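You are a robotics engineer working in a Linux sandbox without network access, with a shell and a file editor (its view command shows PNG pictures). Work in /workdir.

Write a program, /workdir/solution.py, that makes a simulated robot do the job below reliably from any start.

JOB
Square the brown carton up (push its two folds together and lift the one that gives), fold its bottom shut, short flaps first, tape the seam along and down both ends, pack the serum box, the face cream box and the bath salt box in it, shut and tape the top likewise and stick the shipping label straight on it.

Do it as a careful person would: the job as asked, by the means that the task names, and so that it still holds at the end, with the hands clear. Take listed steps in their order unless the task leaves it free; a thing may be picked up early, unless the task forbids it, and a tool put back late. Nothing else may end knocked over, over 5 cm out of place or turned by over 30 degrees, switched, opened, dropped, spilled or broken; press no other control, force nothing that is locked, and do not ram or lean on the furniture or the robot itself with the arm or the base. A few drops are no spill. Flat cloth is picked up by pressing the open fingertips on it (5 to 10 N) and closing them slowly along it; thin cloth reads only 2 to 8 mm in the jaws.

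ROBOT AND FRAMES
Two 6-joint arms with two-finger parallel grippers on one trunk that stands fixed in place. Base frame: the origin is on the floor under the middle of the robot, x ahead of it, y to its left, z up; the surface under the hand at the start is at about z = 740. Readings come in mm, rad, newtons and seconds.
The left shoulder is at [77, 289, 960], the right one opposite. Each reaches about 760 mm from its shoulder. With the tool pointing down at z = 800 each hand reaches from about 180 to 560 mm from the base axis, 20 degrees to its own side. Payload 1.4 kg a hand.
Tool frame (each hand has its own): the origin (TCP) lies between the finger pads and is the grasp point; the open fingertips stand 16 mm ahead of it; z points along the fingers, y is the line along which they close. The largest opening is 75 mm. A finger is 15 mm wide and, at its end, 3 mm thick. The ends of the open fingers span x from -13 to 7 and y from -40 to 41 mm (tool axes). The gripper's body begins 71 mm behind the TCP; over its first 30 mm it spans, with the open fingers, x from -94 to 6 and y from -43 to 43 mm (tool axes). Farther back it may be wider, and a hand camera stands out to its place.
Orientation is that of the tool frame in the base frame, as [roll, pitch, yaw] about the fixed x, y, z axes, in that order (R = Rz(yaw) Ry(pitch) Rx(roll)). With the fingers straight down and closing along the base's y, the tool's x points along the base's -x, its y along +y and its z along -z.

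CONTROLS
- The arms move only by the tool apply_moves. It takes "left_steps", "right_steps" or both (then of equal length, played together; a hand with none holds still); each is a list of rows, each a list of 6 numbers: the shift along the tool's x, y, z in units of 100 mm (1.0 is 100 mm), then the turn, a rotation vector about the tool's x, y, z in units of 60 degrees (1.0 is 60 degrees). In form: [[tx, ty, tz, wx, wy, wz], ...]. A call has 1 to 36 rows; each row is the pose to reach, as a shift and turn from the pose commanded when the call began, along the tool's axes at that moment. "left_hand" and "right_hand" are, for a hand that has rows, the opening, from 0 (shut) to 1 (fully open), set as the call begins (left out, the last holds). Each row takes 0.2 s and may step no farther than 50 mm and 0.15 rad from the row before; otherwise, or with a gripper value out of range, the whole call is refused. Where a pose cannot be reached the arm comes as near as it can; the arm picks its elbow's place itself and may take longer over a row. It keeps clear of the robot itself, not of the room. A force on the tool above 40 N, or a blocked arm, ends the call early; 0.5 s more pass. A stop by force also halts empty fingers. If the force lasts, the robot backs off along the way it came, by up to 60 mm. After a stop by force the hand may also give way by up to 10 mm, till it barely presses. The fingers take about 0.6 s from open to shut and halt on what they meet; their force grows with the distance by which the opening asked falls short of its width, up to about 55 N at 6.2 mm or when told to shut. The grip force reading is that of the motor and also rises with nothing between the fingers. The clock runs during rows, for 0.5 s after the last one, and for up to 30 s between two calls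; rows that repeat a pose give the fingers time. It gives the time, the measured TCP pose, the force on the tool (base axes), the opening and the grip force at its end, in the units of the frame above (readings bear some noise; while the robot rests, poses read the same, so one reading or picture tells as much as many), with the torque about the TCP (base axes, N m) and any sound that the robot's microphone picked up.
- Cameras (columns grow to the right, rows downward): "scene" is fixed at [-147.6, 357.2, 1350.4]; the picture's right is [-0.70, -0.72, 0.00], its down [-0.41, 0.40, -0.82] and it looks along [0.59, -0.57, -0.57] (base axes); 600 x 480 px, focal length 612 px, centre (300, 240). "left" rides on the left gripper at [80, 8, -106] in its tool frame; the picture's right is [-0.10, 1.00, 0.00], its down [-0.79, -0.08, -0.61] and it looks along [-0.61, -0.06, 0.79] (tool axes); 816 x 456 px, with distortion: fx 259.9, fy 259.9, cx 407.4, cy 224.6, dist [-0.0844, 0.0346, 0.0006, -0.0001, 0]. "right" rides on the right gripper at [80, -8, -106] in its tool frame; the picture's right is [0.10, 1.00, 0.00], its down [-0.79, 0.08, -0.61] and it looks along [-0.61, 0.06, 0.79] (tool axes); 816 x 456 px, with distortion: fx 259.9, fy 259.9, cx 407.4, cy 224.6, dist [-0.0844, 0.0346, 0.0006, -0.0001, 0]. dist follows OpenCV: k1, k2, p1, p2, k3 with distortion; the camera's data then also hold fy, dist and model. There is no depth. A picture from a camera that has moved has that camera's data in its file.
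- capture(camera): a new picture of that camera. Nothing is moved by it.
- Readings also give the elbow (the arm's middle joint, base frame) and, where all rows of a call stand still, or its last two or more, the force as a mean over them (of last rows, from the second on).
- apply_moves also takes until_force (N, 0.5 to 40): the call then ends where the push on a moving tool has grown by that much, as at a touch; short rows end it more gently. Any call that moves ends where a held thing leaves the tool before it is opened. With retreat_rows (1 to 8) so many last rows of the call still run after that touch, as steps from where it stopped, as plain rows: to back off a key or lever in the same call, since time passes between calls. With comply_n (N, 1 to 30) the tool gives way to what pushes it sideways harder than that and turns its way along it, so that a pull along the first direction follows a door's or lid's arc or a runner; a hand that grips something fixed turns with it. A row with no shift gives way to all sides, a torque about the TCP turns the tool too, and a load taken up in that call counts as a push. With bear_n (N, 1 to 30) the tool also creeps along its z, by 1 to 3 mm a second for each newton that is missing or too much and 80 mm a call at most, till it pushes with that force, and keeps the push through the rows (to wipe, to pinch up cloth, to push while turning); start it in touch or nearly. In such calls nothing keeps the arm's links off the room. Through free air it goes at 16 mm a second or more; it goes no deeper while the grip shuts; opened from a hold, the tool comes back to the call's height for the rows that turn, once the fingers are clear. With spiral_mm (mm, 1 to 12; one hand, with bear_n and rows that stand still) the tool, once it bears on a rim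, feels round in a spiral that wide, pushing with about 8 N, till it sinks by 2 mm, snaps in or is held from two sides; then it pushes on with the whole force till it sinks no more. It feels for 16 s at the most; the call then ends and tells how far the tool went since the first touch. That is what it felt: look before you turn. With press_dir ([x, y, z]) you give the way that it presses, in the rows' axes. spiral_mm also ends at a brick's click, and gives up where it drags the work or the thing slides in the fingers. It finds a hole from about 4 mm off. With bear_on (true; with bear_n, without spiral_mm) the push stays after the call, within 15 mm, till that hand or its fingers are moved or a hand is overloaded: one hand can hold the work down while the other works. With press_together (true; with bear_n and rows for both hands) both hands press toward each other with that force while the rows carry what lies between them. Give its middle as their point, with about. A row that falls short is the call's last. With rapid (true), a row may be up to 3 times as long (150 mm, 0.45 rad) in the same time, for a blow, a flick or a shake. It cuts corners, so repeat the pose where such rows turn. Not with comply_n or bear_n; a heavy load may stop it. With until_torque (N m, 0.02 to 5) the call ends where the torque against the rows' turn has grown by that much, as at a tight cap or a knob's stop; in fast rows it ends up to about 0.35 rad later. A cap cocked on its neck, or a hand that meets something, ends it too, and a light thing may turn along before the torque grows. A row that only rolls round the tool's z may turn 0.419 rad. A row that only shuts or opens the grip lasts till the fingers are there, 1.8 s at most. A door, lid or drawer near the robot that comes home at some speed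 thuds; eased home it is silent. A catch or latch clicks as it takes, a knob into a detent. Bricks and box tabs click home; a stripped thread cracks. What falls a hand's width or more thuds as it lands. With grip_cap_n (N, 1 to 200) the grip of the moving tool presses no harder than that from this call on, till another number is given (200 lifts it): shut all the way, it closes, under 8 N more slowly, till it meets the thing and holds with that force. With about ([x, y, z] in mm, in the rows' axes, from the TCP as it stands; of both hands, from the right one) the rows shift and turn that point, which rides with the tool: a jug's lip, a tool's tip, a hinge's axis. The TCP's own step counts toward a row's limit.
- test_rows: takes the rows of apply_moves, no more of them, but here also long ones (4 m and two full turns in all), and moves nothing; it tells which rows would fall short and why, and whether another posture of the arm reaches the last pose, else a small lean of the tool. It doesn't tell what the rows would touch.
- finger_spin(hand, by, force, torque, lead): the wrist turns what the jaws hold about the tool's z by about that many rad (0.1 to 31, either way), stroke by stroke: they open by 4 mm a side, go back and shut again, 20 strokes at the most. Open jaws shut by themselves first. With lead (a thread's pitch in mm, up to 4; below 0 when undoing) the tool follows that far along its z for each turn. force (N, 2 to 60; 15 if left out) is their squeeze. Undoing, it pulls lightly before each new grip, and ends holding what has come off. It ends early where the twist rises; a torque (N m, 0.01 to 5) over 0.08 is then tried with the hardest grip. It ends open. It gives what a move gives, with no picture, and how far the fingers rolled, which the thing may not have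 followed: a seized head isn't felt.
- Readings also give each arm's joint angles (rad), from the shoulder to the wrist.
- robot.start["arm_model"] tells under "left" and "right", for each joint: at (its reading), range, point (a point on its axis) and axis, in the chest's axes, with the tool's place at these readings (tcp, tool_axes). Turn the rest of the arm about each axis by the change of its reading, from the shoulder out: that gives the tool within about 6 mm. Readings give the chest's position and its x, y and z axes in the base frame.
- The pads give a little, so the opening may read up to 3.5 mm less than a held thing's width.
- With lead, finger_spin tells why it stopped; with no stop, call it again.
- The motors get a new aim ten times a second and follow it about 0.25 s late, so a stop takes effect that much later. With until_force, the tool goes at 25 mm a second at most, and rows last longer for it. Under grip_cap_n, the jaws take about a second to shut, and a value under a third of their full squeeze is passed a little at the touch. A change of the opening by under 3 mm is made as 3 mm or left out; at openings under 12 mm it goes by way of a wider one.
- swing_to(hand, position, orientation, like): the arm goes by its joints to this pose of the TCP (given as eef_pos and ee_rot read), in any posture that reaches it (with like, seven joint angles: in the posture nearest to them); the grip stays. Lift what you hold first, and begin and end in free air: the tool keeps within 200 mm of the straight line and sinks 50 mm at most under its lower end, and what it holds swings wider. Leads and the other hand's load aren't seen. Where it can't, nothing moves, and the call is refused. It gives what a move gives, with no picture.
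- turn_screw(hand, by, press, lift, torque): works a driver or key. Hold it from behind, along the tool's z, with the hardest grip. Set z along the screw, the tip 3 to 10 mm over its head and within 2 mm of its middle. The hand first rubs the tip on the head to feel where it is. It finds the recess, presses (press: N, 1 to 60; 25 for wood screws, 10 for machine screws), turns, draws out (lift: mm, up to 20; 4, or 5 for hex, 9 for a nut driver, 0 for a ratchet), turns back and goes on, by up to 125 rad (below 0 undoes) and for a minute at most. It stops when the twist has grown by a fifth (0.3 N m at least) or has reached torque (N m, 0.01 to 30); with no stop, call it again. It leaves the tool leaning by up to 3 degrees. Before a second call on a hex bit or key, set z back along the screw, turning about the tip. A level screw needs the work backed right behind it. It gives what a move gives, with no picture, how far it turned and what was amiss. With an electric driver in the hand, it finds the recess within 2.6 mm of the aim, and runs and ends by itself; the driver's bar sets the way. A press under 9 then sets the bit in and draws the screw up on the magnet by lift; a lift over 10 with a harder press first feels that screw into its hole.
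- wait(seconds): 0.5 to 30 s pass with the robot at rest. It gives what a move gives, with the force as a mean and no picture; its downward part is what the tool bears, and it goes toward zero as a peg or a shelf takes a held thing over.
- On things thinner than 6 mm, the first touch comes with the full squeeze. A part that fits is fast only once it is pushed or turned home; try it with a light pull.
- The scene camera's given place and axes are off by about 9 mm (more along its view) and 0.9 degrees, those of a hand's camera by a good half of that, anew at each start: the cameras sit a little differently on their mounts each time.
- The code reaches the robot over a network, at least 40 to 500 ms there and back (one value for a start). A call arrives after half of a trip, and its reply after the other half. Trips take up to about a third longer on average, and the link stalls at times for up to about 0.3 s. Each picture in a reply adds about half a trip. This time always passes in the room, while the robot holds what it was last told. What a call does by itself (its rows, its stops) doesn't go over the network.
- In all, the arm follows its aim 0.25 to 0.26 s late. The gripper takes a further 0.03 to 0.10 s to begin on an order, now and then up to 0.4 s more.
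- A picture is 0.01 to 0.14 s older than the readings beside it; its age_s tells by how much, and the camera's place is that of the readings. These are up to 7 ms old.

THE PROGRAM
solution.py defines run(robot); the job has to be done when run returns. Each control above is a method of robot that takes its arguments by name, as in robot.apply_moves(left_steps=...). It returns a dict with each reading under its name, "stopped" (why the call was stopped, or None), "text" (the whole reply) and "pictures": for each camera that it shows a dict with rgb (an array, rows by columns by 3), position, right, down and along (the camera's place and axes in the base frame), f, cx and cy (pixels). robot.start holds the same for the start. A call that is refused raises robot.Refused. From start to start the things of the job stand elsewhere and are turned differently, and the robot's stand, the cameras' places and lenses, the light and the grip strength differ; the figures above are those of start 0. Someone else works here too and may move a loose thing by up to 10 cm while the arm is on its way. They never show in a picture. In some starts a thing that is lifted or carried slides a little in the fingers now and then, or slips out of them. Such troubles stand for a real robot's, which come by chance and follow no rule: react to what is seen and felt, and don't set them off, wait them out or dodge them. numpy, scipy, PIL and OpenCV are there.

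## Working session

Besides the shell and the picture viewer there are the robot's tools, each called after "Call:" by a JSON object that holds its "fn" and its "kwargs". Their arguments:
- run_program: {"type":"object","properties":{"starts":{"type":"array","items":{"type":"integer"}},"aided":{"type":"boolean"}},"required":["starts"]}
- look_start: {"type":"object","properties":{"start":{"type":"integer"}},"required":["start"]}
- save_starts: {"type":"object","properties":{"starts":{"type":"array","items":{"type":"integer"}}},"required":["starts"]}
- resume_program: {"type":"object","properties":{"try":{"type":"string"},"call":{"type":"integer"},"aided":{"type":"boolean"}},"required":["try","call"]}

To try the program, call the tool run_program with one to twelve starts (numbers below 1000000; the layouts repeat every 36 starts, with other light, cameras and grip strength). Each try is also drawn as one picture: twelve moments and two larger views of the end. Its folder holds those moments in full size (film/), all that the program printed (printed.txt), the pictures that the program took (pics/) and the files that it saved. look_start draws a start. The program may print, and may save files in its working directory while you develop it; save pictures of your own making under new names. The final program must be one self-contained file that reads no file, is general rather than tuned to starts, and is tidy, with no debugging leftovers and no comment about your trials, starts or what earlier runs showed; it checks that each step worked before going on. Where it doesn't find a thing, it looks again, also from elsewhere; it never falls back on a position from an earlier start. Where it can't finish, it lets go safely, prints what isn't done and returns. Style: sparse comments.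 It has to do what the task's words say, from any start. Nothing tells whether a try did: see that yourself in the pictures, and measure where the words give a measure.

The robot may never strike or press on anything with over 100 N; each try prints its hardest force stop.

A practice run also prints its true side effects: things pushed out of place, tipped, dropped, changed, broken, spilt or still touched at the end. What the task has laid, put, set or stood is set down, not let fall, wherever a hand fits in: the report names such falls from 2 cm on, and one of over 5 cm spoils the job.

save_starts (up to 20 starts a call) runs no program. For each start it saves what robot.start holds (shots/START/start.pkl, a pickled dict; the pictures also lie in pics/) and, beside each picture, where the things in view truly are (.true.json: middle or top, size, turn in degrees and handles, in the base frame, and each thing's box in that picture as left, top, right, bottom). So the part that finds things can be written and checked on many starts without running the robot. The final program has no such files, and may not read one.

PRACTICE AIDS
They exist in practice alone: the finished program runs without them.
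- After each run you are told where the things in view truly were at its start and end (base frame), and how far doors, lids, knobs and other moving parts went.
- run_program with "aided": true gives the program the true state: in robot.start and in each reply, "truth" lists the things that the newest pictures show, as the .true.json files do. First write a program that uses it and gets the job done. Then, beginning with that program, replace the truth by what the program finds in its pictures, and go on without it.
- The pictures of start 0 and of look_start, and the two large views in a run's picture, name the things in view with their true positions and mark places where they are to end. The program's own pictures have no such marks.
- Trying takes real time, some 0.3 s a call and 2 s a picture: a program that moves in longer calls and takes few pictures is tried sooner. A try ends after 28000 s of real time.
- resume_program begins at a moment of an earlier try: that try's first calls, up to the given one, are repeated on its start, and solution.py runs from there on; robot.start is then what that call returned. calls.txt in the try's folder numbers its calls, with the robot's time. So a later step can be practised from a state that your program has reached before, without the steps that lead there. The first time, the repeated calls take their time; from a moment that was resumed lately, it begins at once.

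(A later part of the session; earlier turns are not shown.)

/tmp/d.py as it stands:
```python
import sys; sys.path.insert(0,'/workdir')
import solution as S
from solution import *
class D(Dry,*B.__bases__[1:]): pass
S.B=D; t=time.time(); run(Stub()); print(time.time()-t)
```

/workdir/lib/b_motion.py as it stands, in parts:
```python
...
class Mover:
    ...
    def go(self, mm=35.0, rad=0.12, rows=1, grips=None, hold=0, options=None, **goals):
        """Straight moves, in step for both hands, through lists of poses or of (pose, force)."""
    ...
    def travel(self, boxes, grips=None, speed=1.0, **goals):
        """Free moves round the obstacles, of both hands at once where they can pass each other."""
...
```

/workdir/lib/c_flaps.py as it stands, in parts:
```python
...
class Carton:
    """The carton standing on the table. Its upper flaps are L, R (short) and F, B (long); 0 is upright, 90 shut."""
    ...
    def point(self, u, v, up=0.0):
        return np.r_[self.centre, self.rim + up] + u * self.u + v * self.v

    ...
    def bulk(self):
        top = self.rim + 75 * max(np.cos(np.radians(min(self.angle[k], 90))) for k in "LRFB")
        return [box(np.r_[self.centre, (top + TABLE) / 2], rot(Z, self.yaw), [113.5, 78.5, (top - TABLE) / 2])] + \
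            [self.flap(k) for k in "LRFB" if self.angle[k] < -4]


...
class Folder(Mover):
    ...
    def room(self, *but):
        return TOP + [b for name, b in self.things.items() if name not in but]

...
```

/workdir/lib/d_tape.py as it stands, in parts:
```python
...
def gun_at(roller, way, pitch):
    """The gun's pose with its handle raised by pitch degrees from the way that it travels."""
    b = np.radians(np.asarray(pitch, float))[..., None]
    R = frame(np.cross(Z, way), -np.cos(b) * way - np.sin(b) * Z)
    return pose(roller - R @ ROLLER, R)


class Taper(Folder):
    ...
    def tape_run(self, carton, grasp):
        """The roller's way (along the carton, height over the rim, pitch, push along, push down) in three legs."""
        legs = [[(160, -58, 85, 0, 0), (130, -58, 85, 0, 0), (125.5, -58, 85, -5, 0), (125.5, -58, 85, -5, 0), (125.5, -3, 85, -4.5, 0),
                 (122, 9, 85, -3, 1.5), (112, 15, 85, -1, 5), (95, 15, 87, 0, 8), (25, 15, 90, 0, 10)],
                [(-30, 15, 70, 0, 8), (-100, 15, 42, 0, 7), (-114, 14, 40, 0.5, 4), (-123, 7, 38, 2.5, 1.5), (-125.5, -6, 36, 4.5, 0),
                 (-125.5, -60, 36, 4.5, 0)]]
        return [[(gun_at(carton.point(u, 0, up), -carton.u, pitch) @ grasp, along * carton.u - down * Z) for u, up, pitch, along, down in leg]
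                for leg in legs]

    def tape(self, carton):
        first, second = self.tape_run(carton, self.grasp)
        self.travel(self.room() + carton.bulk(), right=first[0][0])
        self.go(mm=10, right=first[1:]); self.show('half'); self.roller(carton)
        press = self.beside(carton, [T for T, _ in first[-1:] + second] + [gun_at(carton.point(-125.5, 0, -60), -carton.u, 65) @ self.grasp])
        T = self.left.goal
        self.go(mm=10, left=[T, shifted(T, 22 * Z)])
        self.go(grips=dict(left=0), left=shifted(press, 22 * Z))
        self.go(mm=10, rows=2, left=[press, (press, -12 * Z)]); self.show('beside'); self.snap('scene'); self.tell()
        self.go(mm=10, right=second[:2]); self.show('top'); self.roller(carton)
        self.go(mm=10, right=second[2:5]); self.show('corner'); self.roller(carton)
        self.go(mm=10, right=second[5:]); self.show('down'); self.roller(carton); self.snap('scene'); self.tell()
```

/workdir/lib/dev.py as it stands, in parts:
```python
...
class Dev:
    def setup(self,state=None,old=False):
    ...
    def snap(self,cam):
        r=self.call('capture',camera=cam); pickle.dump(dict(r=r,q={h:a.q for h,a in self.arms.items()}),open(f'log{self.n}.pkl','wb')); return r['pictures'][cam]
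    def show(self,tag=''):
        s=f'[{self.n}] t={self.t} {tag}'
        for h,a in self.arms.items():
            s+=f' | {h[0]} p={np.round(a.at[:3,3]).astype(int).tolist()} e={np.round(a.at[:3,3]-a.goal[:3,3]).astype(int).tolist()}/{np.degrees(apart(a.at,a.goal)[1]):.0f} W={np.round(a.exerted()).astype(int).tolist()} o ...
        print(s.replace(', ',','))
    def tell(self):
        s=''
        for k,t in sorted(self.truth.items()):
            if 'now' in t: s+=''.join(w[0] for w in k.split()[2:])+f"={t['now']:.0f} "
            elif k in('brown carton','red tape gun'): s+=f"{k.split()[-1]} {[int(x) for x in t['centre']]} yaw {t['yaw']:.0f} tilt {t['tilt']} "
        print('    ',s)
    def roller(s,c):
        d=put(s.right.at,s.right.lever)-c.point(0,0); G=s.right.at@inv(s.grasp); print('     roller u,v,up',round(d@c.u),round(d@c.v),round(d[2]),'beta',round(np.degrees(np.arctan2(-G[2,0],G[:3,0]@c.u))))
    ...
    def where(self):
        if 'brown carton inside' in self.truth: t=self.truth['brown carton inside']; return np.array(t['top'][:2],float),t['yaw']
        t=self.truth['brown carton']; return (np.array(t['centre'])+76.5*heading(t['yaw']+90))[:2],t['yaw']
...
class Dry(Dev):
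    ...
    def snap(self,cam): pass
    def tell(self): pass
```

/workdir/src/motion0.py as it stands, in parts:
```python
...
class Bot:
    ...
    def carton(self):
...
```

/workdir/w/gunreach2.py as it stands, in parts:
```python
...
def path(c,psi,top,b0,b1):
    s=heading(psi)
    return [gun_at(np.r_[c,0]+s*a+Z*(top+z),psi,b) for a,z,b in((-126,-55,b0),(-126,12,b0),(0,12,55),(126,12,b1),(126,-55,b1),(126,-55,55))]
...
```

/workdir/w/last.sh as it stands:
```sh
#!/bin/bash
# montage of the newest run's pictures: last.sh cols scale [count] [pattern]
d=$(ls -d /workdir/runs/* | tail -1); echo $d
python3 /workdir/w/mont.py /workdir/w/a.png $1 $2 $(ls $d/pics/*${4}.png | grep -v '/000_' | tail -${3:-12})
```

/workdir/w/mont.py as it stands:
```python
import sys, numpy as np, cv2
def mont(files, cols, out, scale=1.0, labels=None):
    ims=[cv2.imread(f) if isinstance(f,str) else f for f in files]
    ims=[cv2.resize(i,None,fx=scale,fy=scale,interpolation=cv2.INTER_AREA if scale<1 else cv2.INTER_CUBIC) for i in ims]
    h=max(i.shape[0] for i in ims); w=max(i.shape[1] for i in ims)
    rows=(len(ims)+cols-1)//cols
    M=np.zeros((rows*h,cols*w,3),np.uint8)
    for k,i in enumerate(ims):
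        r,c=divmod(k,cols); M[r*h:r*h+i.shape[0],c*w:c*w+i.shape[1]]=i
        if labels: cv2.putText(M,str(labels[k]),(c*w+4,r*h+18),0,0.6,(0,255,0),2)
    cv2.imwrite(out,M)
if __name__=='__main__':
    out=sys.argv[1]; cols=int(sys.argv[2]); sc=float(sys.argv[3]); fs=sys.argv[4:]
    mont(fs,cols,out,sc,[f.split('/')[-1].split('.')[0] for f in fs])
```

Call:
{"fn": "resume_program", "kwargs": {"try": "050_start19", "call": 143, "aided": true}}

```text
start 19: the program ran to its end; ended at 349 s after 36 calls; force stops 0; side effects: carton back bottom is still touched; tape gun is still touched; picture: runs/056_start19/film.png
truly, at the start (base frame, mm): brown carton middle [385.0, -148.0, 742.0], turned -75.0 degrees; serum box middle [257.0, 189.0, 759.0], turned 96.0 degrees; brown carton inside top [342.0, -159.0, 818.0], turned -75.0 degrees; face cream box middle [382.0, 232.0, 760.0], turned -85.0 degrees; bath salt box middle [360.0, 64.0, 756.0], turned 33.0 degrees; shipping label middle [539.0, 130.0, 815.0], turned -88.0 degrees; brown carton left bottom flap middle [294.0, -136.0, 748.0], turned to 0.0 degrees (shut 90.0, open 0.0); brown carton front bottom flap middle [299.0, -171.0, 742.0], turned to 0.0 degrees (shut 90.0, open 0.0); brown carton left wall middle [375.0, -114.0, 748.0], turned to 2.0 degrees (shut 90.0, open 0.0); brown carton left top flap middle [457.0, -91.0, 748.0], turned to 0.0 degrees (shut 90.0, open 0.0); brown carton back bottom flap middle [339.0, -316.0, 751.0], turned to 0.0 degrees (shut 90.0, open 0.0); brown carton front top flap middle [470.0, -124.0, 742.0], turned to 0.0 degrees (shut 90.0, open 0.0); brown carton back wall middle [424.0, -292.0, 751.0], turned to 178.0 degrees (shut 90.0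, open 0.0); brown carton right bottom flap middle [352.0, -348.0, 744.0], turned to -0.0 degrees (shut 90.0, open 0.0); brown carton back top flap middle [510.0, -269.0, 751.0], turned to 0.0 degrees (shut 90.0, open 0.0); red tape gun middle [435.0, -466.0, 769.0], turned 4.0 degrees
truly, at the end (base frame, mm): brown carton middle [245.0, -31.0, 866.0], turned -85.0 degrees; serum box middle [257.0, 189.0, 759.0], turned 96.0 degrees; brown carton inside top [322.0, -25.0, 911.0], turned -85.0 degrees; shipping label middle [539.0, 130.0, 815.0], turned -88.0 degrees; brown carton right bottom flap middle [330.0, -102.0, 912.0], turned to 90.8 degrees (shut 90.0, open 0.0); brown carton back bottom flap middle [361.0, -29.0, 917.0], turned to 90.3 degrees (shut 90.0, open 0.0); red tape gun middle [290.0, -124.0, 1031.0], turned -57.0 degrees; brown carton back wall middle [399.0, -26.0, 866.0], turned to 92.6 degrees (shut 90.0, open 0.0); brown carton right wall middle [331.0, -140.0, 866.0], turned to 87.4 degrees (shut 90.0, open 0.0); brown carton front bottom flap middle [284.0, -28.0, 917.0], turned to 90.4 degrees (shut 90.0, open 0.0); brown carton back top flap middle [403.0, -26.0, 778.0], turned to -6.7 degrees (shut 90.0, open 0.0); brown carton right top flap middle [331.0, -140.0, 781.0], turned to 0.0 degrees (shut 90.0, open 0.0); brown carton front top flap middle [245.0, -31.0, 778.0], turned to 0.2 degrees (shut 90.0, open 0.0); label feeder middle [565.0, 131.0, 777.0], turned -88.0 degrees; carton leaflet middle [768.0, -244.0, 873.0], turned -82.0 degrees
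truly, parts that move: brown carton left bottom flap turns from 90 (shut) to 0 (open) degrees: 0 at the start, 0 to 93.7 on the way, 93.4 at the end; brown carton front bottom flap turns from 90 (shut) to 0 (open) degrees: 0 at the start, -5.2 to 90.4 on the way, 90.4 at the end; brown carton left wall turns from 90 (shut) to 0 (open) degrees: 2 at the start, 2 to 88.1 on the way, 87.4 at the end; brown carton left top flap turns from 90 (shut) to 0 (open) degrees: 0 at the start, 0 to 1.2 on the way, 1.2 at the end; brown carton back bottom flap turns from 90 (shut) to 0 (open) degrees: 0 at the start, -3.9 to 90.3 on the way, 90.3 at the end; brown carton front top flap turns from 90 (shut) to 0 (open) degrees: 0 at the start, -0.8 to 1.1 on the way, 0.2 at the end; brown carton back wall turns from 90 (shut) to 0 (open) degrees: 178 at the start, 91.9 to 178 on the way, 92.6 at the end; brown carton right bottom flap turns from 90 (shut) to 0 (open) degrees: -0 at the start, -0 to 91.1 on the way, 90.8 at the end
reach': 2.0, 'trunk': 4.6, 'gun': 2.4, 'room': 7.1}
[158] t=301.8  | l p=[329,-124,933] e=[-5,2,-3]/1 W=[0,0,-14] o=26.6 | r p=[315,-349,1020] e=[1,0,-1]/0 W=[0,0,1] o=0.0
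     carton [339, -231, 866] yaw -42 tilt 90 bbf=90 bw=93 fbf=90 ftf=-1 lbf=93 ltf=1 lw=87 rbf=91 rtf=-0 rw=87 
[163] t=311.7 gun | l p=[329,-124,932] e=[-5,2,-3]/1 W=[0,0,-14] o=26.6 | r p=[376,-612,853] e=[1,0,1]/0 W=[0,0,0] o=21.7
   # 165 None ['heard: rip, rip']
[165] t=323.4 half | l p=[323,-116,933] e=[-11,9,-2]/3 W=[1,-1,-15] o=26.6 | r p=[469,-247,1113] e=[30,-39,-15]/15 W=[-5,5,-3] o=21.7
     roller u,v,up 114 -20 -2 beta 78
   beside {'reach': 2.6, 'trunk': 8.0, 'gun': 1.0, 'slope': 2.3, 'room': 5.5} [[0.41, -20.59], [-0.62, 67.1], [-0.67, 17.88]]
   # 166 None ['heard: snap']
[168] t=329.2 beside | l p=[419,-111,930] e=[-1,-1,-4]/0 W=[0,1,-11] o=0.0 | r p=[433,-216,1082] e=[-6,-8,-45]/9 W=[-1,1,-2] o=21.7
     carton [248, -138, 866] yaw -54 tilt 90 bbf=90 bw=93 fbf=90 ftf=0 lbf=93 lw=87 rbf=91 rtf=0 rw=87 gun [429, -236, 1024] yaw -160 tilt 82 
[170] t=336.6 top | l p=[415,-105,930] e=[-6,5,-4]/2 W=[0,0,-12] o=0.0 | r p=[242,-49,1064] e=[13,-30,-23]/13 W=[0,4,-6] o=21.7
     roller u,v,up -50 -44 15 beta 33
[171] t=338.8 corner | l p=[415,-105,930] e=[-6,5,-4]/2 W=[0,0,-12] o=0.0 | r p=[211,-13,1052] e=[12,-22,0]/10 W=[1,0,-1] o=21.7
     roller u,v,up -85 -26 16 beta 28
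[172] t=340.9 down | l p=[415,-105,930] e=[-6,5,-4]/2 W=[0,0,-12] o=0.0 | r p=[215,-20,1016] e=[16,-28,17]/20 W=[5,-3,-12] o=21.7
     roller u,v,up -58 -35 12 beta 17
     carton [245, -86, 866] yaw -69 tilt 90 bbf=90 bw=93 fbf=90 ftf=0 lbf=93 lw=87 rbf=91 rtf=0 rw=87 gun [249, -66, 1015] yaw -49 tilt 87 
[174] t=343.1 tilt | l p=[415,-105,930] e=[-6,5,-4]/2 W=[0,0,-12] o=0.0 | r p=[250,-60,1039] e=[27,-47,15]/21 W=[5,1,-11] o=21.7
     roller u,v,up -31 -50 -3 beta 30
[175] t=344.5 tilt | l p=[415,-105,930] e=[-6,5,-4]/2 W=[0,0,-12] o=0.0 | r p=[275,-86,1059] e=[28,-52,18]/21 W=[8,3,-12] o=21.7
     roller u,v,up -25 -47 -12 beta 42
[176] t=346.0 tilt | l p=[416,-105,929] e=[-5,5,-5]/2 W=[0,0,-12] o=0.0 | r p=[303,-110,1070] e=[32,-53,20]/20 W=[6,5,-11] o=21.7
     roller u,v,up -18 -38 -21 beta 53
[177] t=347.9 away | l p=[403,-97,930] e=[-18,13,-4]/6 W=[2,-3,-13] o=0.0 | r p=[268,-73,1065] e=[34,-50,16]/21 W=[2,7,-12] o=22.0
     roller u,v,up -58 -37 -21 beta 49
     carton [245, -31, 866] yaw -85 tilt 90 bbf=90 btf=-7 bw=93 fbf=90 lbf=93 lw=87 rbf=91 rtf=0 rw=87 gun [290, -124, 1031] yaw -57 tilt 88
```

```bash
cd /workdir; bash w/last.sh 3 0.75 6
```

```text
/workdir/runs/056_start19
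```

View /workdir/w/a.png

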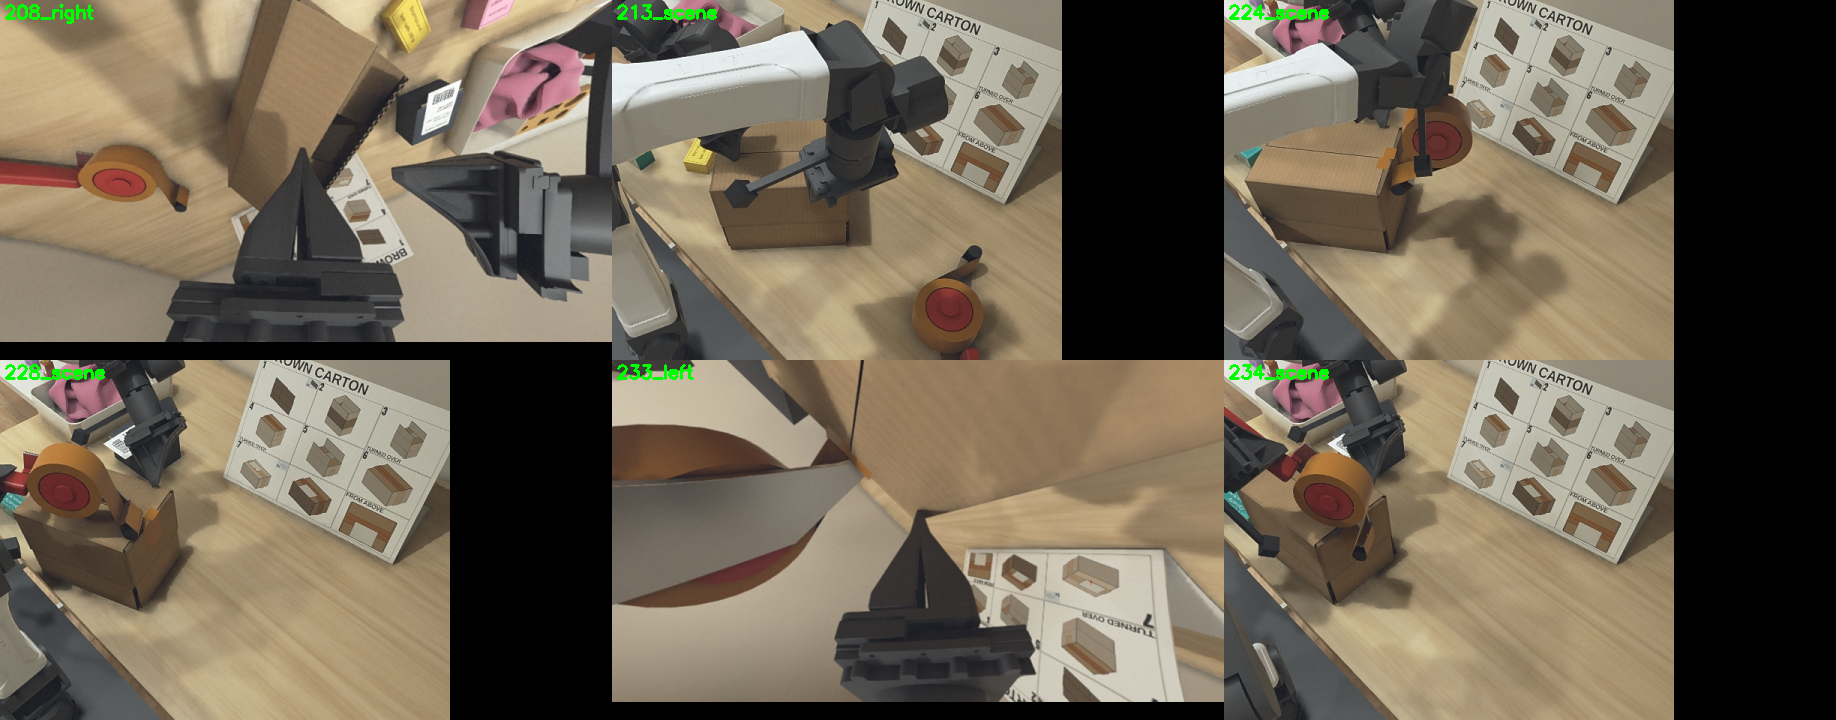

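```bash
cd /workdir
sed -n '163,166p' runs/056_start19/calls.txt
python - <<'E'
s=open('lib/d_tape.py').read()
s=s.replace('''(125.5, -3, 85, -4.5, 0),
                 (122, 9, 85, -3, 1.5), (112, 15, 85, -1, 5), (95, 15, 87, 0, 8), (25, 15, 90, 0, 10)],''','''(125.5, -5, 85, -4.5, -1),
                 (124, 9, 85, -3, -1.5), (119, 18, 85, -1, -1), (106, 18, 85, -0.5, 0), (100, 15, 85, -0.5, 5), (45, 15, 88, -0.5, 8)],''')
s=s.replace('''        self.travel(self.room() + carton.bulk(), right=first[0][0])
        self.go(mm=10, right=first[1:]); self.show('half'); self.roller(carton)
''','''        self.travel(self.room() + carton.bulk(), right=first[0][0]); self.roller(carton)
        for part in (first[1:4], first[4:5], first[5:7], first[7:9], first[9:]):
            self.go(mm=10, right=part); self.show('first'); self.roller(carton)
''')
open('lib/d_tape.py','w').write(s)
E
cat > solution.py <<'E'
import sys; sys.path.insert(0,'/workdir/lib')
from dev import *
from d_tape import *
class B(Dev,Taper): pass
def run(robot):
    b=B(robot).setup('056_start19/state164')
    c=Carton(*b.where(),916); c.angle.update(R=91,L=93,F=90,B=90)
    print(b.where())
    b.tape(c)
    P=lambda u,up,beta: gun_at(c.point(u,0,up),-c.u,beta)@b.grasp
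    for beta,up in ((48,-60),(58,-60),(68,-60),(68,-70),(68,-85)):
        b.go(mm=12,right=[(P(-125.5,up,beta),4.5*c.u)]); b.show('tilt'); b.roller(c)
    b.go(mm=12,right=[P(-165,-85,65)]); b.show('away'); b.roller(c); b.snap('left'); b.snap('scene'); b.tell()
E
python /tmp/d.py | cut -c1-200 | head -3
```

```text
163 311.7 s apply_moves
164 317.7 s apply_moves
165 323.4 s apply_moves
166 325.3 s apply_moves
(array([ 391., -175.]), -42.0)
     roller u,v,up 160 0 -58 beta 85
[166] t=320.9 first | l p=[334,-126,935] e=[0,0,0]/0 W=[0,0,-14] o=26.6 | r p=[501,-265,1057] e=[0,0,0]/0 W=[-4,3,0] o=21.7
```

Call:
{"fn": "resume_program", "kwargs": {"try": "056_start19", "call": 164, "aided": true}}

```text
start 19: the program ran to its end; ended at 356 s after 22 calls; force stops 0; side effects: carton back bottom is still touched; tape gun is still touched; picture: runs/057_start19/film.png
truly, at the start (base frame, mm): brown carton middle [385.0, -148.0, 742.0], turned -75.0 degrees; serum box middle [257.0, 189.0, 759.0], turned 96.0 degrees; brown carton inside top [342.0, -159.0, 818.0], turned -75.0 degrees; face cream box middle [382.0, 232.0, 760.0], turned -85.0 degrees; bath salt box middle [360.0, 64.0, 756.0], turned 33.0 degrees; shipping label middle [539.0, 130.0, 815.0], turned -88.0 degrees; brown carton left bottom flap middle [294.0, -136.0, 748.0], turned to 0.0 degrees (shut 90.0, open 0.0); brown carton front bottom flap middle [299.0, -171.0, 742.0], turned to 0.0 degrees (shut 90.0, open 0.0); brown carton left wall middle [375.0, -114.0, 748.0], turned to 2.0 degrees (shut 90.0, open 0.0); brown carton left top flap middle [457.0, -91.0, 748.0], turned to 0.0 degrees (shut 90.0, open 0.0); brown carton back bottom flap middle [339.0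, -316.0, 751.0], turned to 0.0 degrees (shut 90.0, open 0.0); brown carton front top flap middle [470.0, -124.0, 742.0], turned to 0.0 degrees (shut 90.0, open 0.0); brown carton back wall middle [424.0, -292.0, 751.0], turned to 178.0 degrees (shut 90.0, open 0.0); brown carton right bottom flap middle [352.0, -348.0, 744.0], turned to -0.0 degrees (shut 90.0, open 0.0); brown carton back top flap middle [510.0, -269.0, 751.0], turned to 0.0 degrees (shut 90.0, open 0.0); red tape gun middle [435.0, -466.0, 769.0], turned 4.0 degrees
truly, at the end (base frame, mm): brown carton middle [338.0, -232.0, 866.0], turned -42.0 degrees; serum box middle [257.0, 189.0, 759.0], turned 96.0 degrees; brown carton inside top [390.0, -175.0, 911.0], turned -42.0 degrees; face cream box middle [382.0, 232.0, 760.0], turned -85.0 degrees; bath salt box middle [360.0, 64.0, 756.0], turned 33.0 degrees; shipping label middle [539.0, 130.0, 815.0], turned -88.0 degrees; brown carton back bottom flap middle [421.0, -151.0, 917.0], turned to 90.3 degrees (shut 90.0, open 0.0); brown carton back wall middle [446.0, -123.0, 866.0], turned to 92.6 degrees (shut 90.0, open 0.0); red tape gun middle [259.0, -47.0, 988.0], turned -40.0 degrees; brown carton left bottom flap middle [337.0, -129.0, 911.0], turned to 93.4 degrees (shut 90.0, open 0.0); brown carton front bottom flap middle [364.0, -204.0, 917.0], turned to 90.4 degrees (shut 90.0, open 0.0); brown carton right bottom flap middle [448.0, -226.0, 913.0], turned to 90.9 degrees (shut 90.0, open 0.0); brown carton left wall middle [310.0, -102.0, 866.0], turned to 87.4 degrees (shut 90.0, open 0.0); brown carton back top flap middle [445.0, -124.0, 778.0], turned to 2.4 degrees (shut 90.0, open 0.0); brown carton right wall middle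 [475.0, -253.0, 866.0], turned to 87.4 degrees (shut 90.0, open 0.0); brown carton left top flap middle [310.0, -102.0, 782.0], turned to 1.2 degrees (shut 90.0, open 0.0)
truly, parts that move: brown carton left bottom flap turns from 90 (shut) to 0 (open) degrees: 0 at the start, 0 to 93.4 on the way, 93.4 at the end; brown carton front bottom flap turns from 90 (shut) to 0 (open) degrees: 0 at the start, -5.2 to 90.4 on the way, 90.4 at the end; brown carton left wall turns from 90 (shut) to 0 (open) degrees: 2 at the start, 2 to 87.5 on the way, 87.4 at the end; brown carton left top flap turns from 90 (shut) to 0 (open) degrees: 0 at the start, 0 to 1.2 on the way, 1.2 at the end; brown carton back bottom flap turns from 90 (shut) to 0 (open) degrees: 0 at the start, -3 to 90.3 on the way, 90.3 at the end; brown carton front top flap turns from 90 (shut) to 0 (open) degrees: 0 at the start, -0.6 to 1.1 on the way, -0.3 at the end; brown carton back wall turns from 90 (shut) to 0 (open) degrees: 178 at the start, 92.5 to 178 on the way, 92.6 at the end; brown carton right bottom flap turns from 90 (shut) to 0 (open) degrees: -0 at the start, -0 to 90.9 on the way, 90.9 at the end
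21.7
     roller u,v,up 94 -4 17 beta 86
   # 170 None ['heard: rip']
[170] t=327.8 first | l p=[329,-124,932] e=[-5,2,-3]/1 W=[0,0,-14] o=26.2 | r p=[449,-220,1129] e=[0,-3,1]/0 W=[0,1,-9] o=21.7
     roller u,v,up 48 -2 16 beta 88
   beside {'reach': 2.5, 'trunk': 8.0, 'gun': 1.0, 'slope': 2.3, 'room': 5.5} [[0.41, -20.59], [-0.62, 67.1], [-0.67, 17.88]]
[173] t=333.6 beside | l p=[421,-110,930] e=[0,2,-4]/0 W=[0,0,-12] o=0.0 | r p=[448,-220,1130] e=[-1,-2,1]/0 W=[0,1,-9] o=21.7
     carton [338, -232, 866] yaw -42 tilt 90 bbf=90 btf=2 bw=93 fbf=90 lbf=93 ltf=1 lw=87 rbf=91 rw=87 gun [455, -238, 1074] yaw -48 tilt 90 
   # 175 None ['heard: rip, rip, rip, rip']
[175] t=341.3 top | l p=[422,-109,929] e=[1,2,-4]/0 W=[0,0,-12] o=0.0 | r p=[231,-24,1087] e=[1,-4,-1]/1 W=[2,1,-8] o=21.7
     roller u,v,up -96 -4 15 beta 42
[176] t=343.7 corner | l p=[422,-109,929] e=[1,2,-4]/0 W=[0,0,-12] o=0.0 | r p=[212,-14,1052] e=[13,-21,0]/10 W=[0,0,-1] o=21.7
     roller u,v,up -83 -25 17 beta 27
[177] t=345.8 down | l p=[422,-109,929] e=[1,2,-4]/0 W=[0,0,-12] o=0.0 | r p=[216,-21,1016] e=[17,-29,17]/21 W=[5,-2,-12] o=21.7
     roller u,v,up -57 -36 13 beta 17
     carton [338, -232, 866] yaw -42 tilt 90 bbf=90 btf=2 bw=93 fbf=90 lbf=93 ltf=1 lw=87 rbf=91 rw=87 gun [248, -67, 1016] yaw -50 tilt 86 
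[179] t=347.9 tilt | l p=[422,-109,929] e=[1,2,-4]/0 W=[0,0,-12] o=0.0 | r p=[246,-48,1056] e=[23,-34,31]/20 W=[5,-1,-15] o=21.7
     roller u,v,up -42 -32 12 beta 30
[180] t=349.3 tilt | l p=[422,-109,930] e=[2,2,-4]/0 W=[0,0,-12] o=0.0 | r p=[272,-64,1087] e=[26,-29,47]/17 W=[1,2,-13] o=22.0
     roller u,v,up -42 -8 12 beta 43
   # 181 None ['heard: snap, rip']
[181] t=350.8 tilt | l p=[422,-109,930] e=[1,2,-4]/0 W=[0,0,-12] o=0.0 | r p=[298,-78,1116] e=[27,-21,65]/16 W=[1,2,-10] o=22.0
     roller u,v,up -57 27 17 beta 57
[182] t=351.9 tilt | l p=[422,-109,930] e=[1,2,-4]/0 W=[0,0,-12] o=0.0 | r p=[297,-74,1115] e=[26,-17,74]/16 W=[2,2,-11] o=22.0
     roller u,v,up -63 37 16 beta 58
[183] t=353.2 tilt | l p=[422,-109,930] e=[1,2,-4]/0 W=[0,0,-12] o=0.0 | r p=[299,-73,1112] e=[28,-16,87]/18 W=[3,2,-12] o=22.0
     roller u,v,up -65 47 13 beta 59
   # 184 None ['heard: snap']
[184] t=355.1 away | l p=[422,-109,930] e=[1,2,-4]/0 W=[0,0,-12] o=0.0 | r p=[236,-18,1038] e=[2,6,15]/3 W=[0,0,-2] o=21.7
     roller u,v,up -173 15 -72 beta 66
     carton [338, -232, 866] yaw -42 tilt 90 bbf=90 btf=2 bw=93 fbf=90 lbf=93 ltf=1 lw=87 rbf=91 rw=87 gun [259, -47, 988] yaw -40 tilt 91
```

```bash
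cd /workdir; bash w/last.sh 2 0.9 4; head -30 runs/057_start19/printed.txt | cut -c1-170
```

```text
/workdir/runs/057_start19
(array([ 391., -175.]), -42.0)
     roller u,v,up 168 5 -54 beta 83
[166] t=320.8 first | l p=[329,-124,932] e=[-5,2,-3]/1 W=[0,0,-14] o=26.6 | r p=[502,-265,1059] e=[1,-1,3]/1 W=[-4,2,0] o=21.7
     roller u,v,up 126 3 -55 beta 85
   # 167 None ['heard: rip']
[167] t=322.9 first | l p=[329,-123,932] e=[-5,3,-3]/1 W=[0,0,-14] o=26.6 | r p=[502,-266,1116] e=[1,-1,6]/1 W=[-2,3,-1] o=21.7
     roller u,v,up 127 2 1 beta 85
   # 168 None ['heard: rip']
[168] t=324.5 first | l p=[329,-124,932] e=[-5,2,-3]/1 W=[0,0,-14] o=26.6 | r p=[493,-254,1140] e=[-3,6,7]/2 W=[0,0,-1] o=21.7
     roller u,v,up 110 6 25 beta 86
[169] t=325.9 first | l p=[329,-124,932] e=[-5,2,-3]/1 W=[0,0,-14] o=26.2 | r p=[479,-249,1131] e=[-4,-1,1]/1 W=[1,1,-7] o=21.7
     roller u,v,up 94 -4 17 beta 86
   # 170 None ['heard: rip']
[170] t=327.8 first | l p=[329,-124,932] e=[-5,2,-3]/1 W=[0,0,-14] o=26.2 | r p=[449,-220,1129] e=[0,-3,1]/0 W=[0,1,-9] o=21.7
     roller u,v,up 48 -2 16 beta 88
   beside {'reach': 2.5, 'trunk': 8.0, 'gun': 1.0, 'slope': 2.3, 'room': 5.5} [[0.41, -20.59], [-0.62, 67.1], [-0.67, 17.88]]
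[173] t=333.6 beside | l p=[421,-110,930] e=[0,2,-4]/0 W=[0,0,-12] o=0.0 | r p=[448,-220,1130] e=[-1,-2,1]/0 W=[0,1,-9] o=21.7
     carton [338, -232, 866] yaw -42 tilt 90 bbf=90 btf=2 bw=93 fbf=90 lbf=93 ltf=1 lw=87 rbf=91 rw=87 gun [455, -238, 1074] yaw -48 tilt 90 
   # 175 None ['heard: rip, rip, rip, rip']
[175] t=341.3 top | l p=[422,-109,929] e=[1,2,-4]/0 W=[0,0,-12] o=0.0 | r p=[231,-24,1087] e=[1,-4,-1]/1 W=[2,1,-8] o=21.7
     roller u,v,up -96 -4 15 beta 42
[176] t=343.7 corner | l p=[422,-109,929] e=[1,2,-4]/0 W=[0,0,-12] o=0.0 | r p=[212,-14,1052] e=[13,-21,0]/10 W=[0,0,-1] o=21.7
     roller u,v,up -83 -25 17 beta 27
[177] t=345.8 down | l p=[422,-109,929] e=[1,2,-4]/0 W=[0,0,-12] o=0.0 | r p=[216,-21,1016] e=[17,-29,17]/21 W=[5,-2,-12] o=21.7
     roller u,v,up -57 -36 13 beta 17
     carton [338, -232, 866] yaw -42 tilt 90 bbf=90 btf=2 bw=93 fbf=90 lbf=93 ltf=1 lw=87 rbf=91 rw=87 gun [248, -67, 1016] yaw -50 tilt 86 
[179] t=347.9 tilt | l p=[422,-109,929] e=[1,2,-4]/0 W=[0,0,-12] o=0.0 | r p=[246,-48,1056] e=[23,-34,31]/20 W=[5,-1,-15] o=21.7
     roller u,v,up -42 -32 12 beta 30
[180] t=349.3 tilt | l p=[422,-109,930] e=[2,2,-4]/0 W=[0,0,-12] o=0.0 | r p=[272,-64,1087] e=[26,-29,47]/17 W=[1,2,-13] o=22.0
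     roller u,v,up -42 -8 12 beta 43
```

View /workdir/w/a.png

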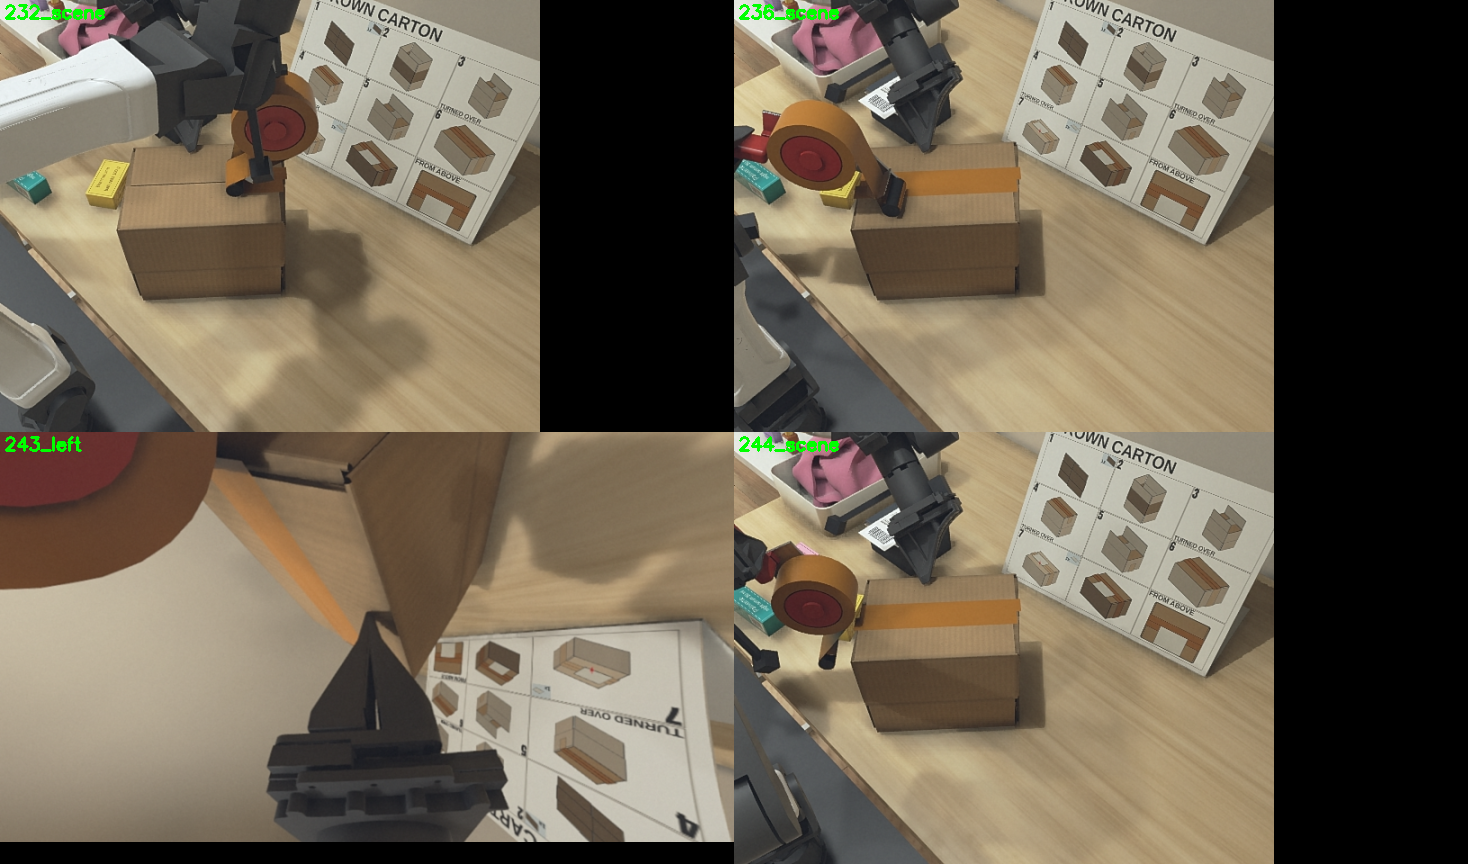

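```bash
cd /workdir; wc -l lib/*.py src/*.py; cat solution.py
```

```text
  193 lib/a_geom.py
  205 lib/b_motion.py
  214 lib/c_flaps.py
   82 lib/d_tape.py
   65 lib/dev.py
  117 src/base.py
   45 src/cam0.py
  204 src/motion0.py
   77 src/plan0.py
  128 src/skills0.py
   92 src/skills1.py
 1422 total
import sys; sys.path.insert(0,'/workdir/lib')
from dev import *
from d_tape import *
class B(Dev,Taper): pass
def run(robot):
    b=B(robot).setup('056_start19/state164')
    c=Carton(*b.where(),916); c.angle.update(R=91,L=93,F=90,B=90)
    print(b.where())
    b.tape(c)
    P=lambda u,up,beta: gun_at(c.point(u,0,up),-c.u,beta)@b.grasp
    for beta,up in ((48,-60),(58,-60),(68,-60),(68,-70),(68,-85)):
        b.go(mm=12,right=[(P(-125.5,up,beta),4.5*c.u)]); b.show('tilt'); b.roller(c)
    b.go(mm=12,right=[P(-165,-85,65)]); b.show('away'); b.roller(c); b.snap('left'); b.snap('scene'); b.tell()
```

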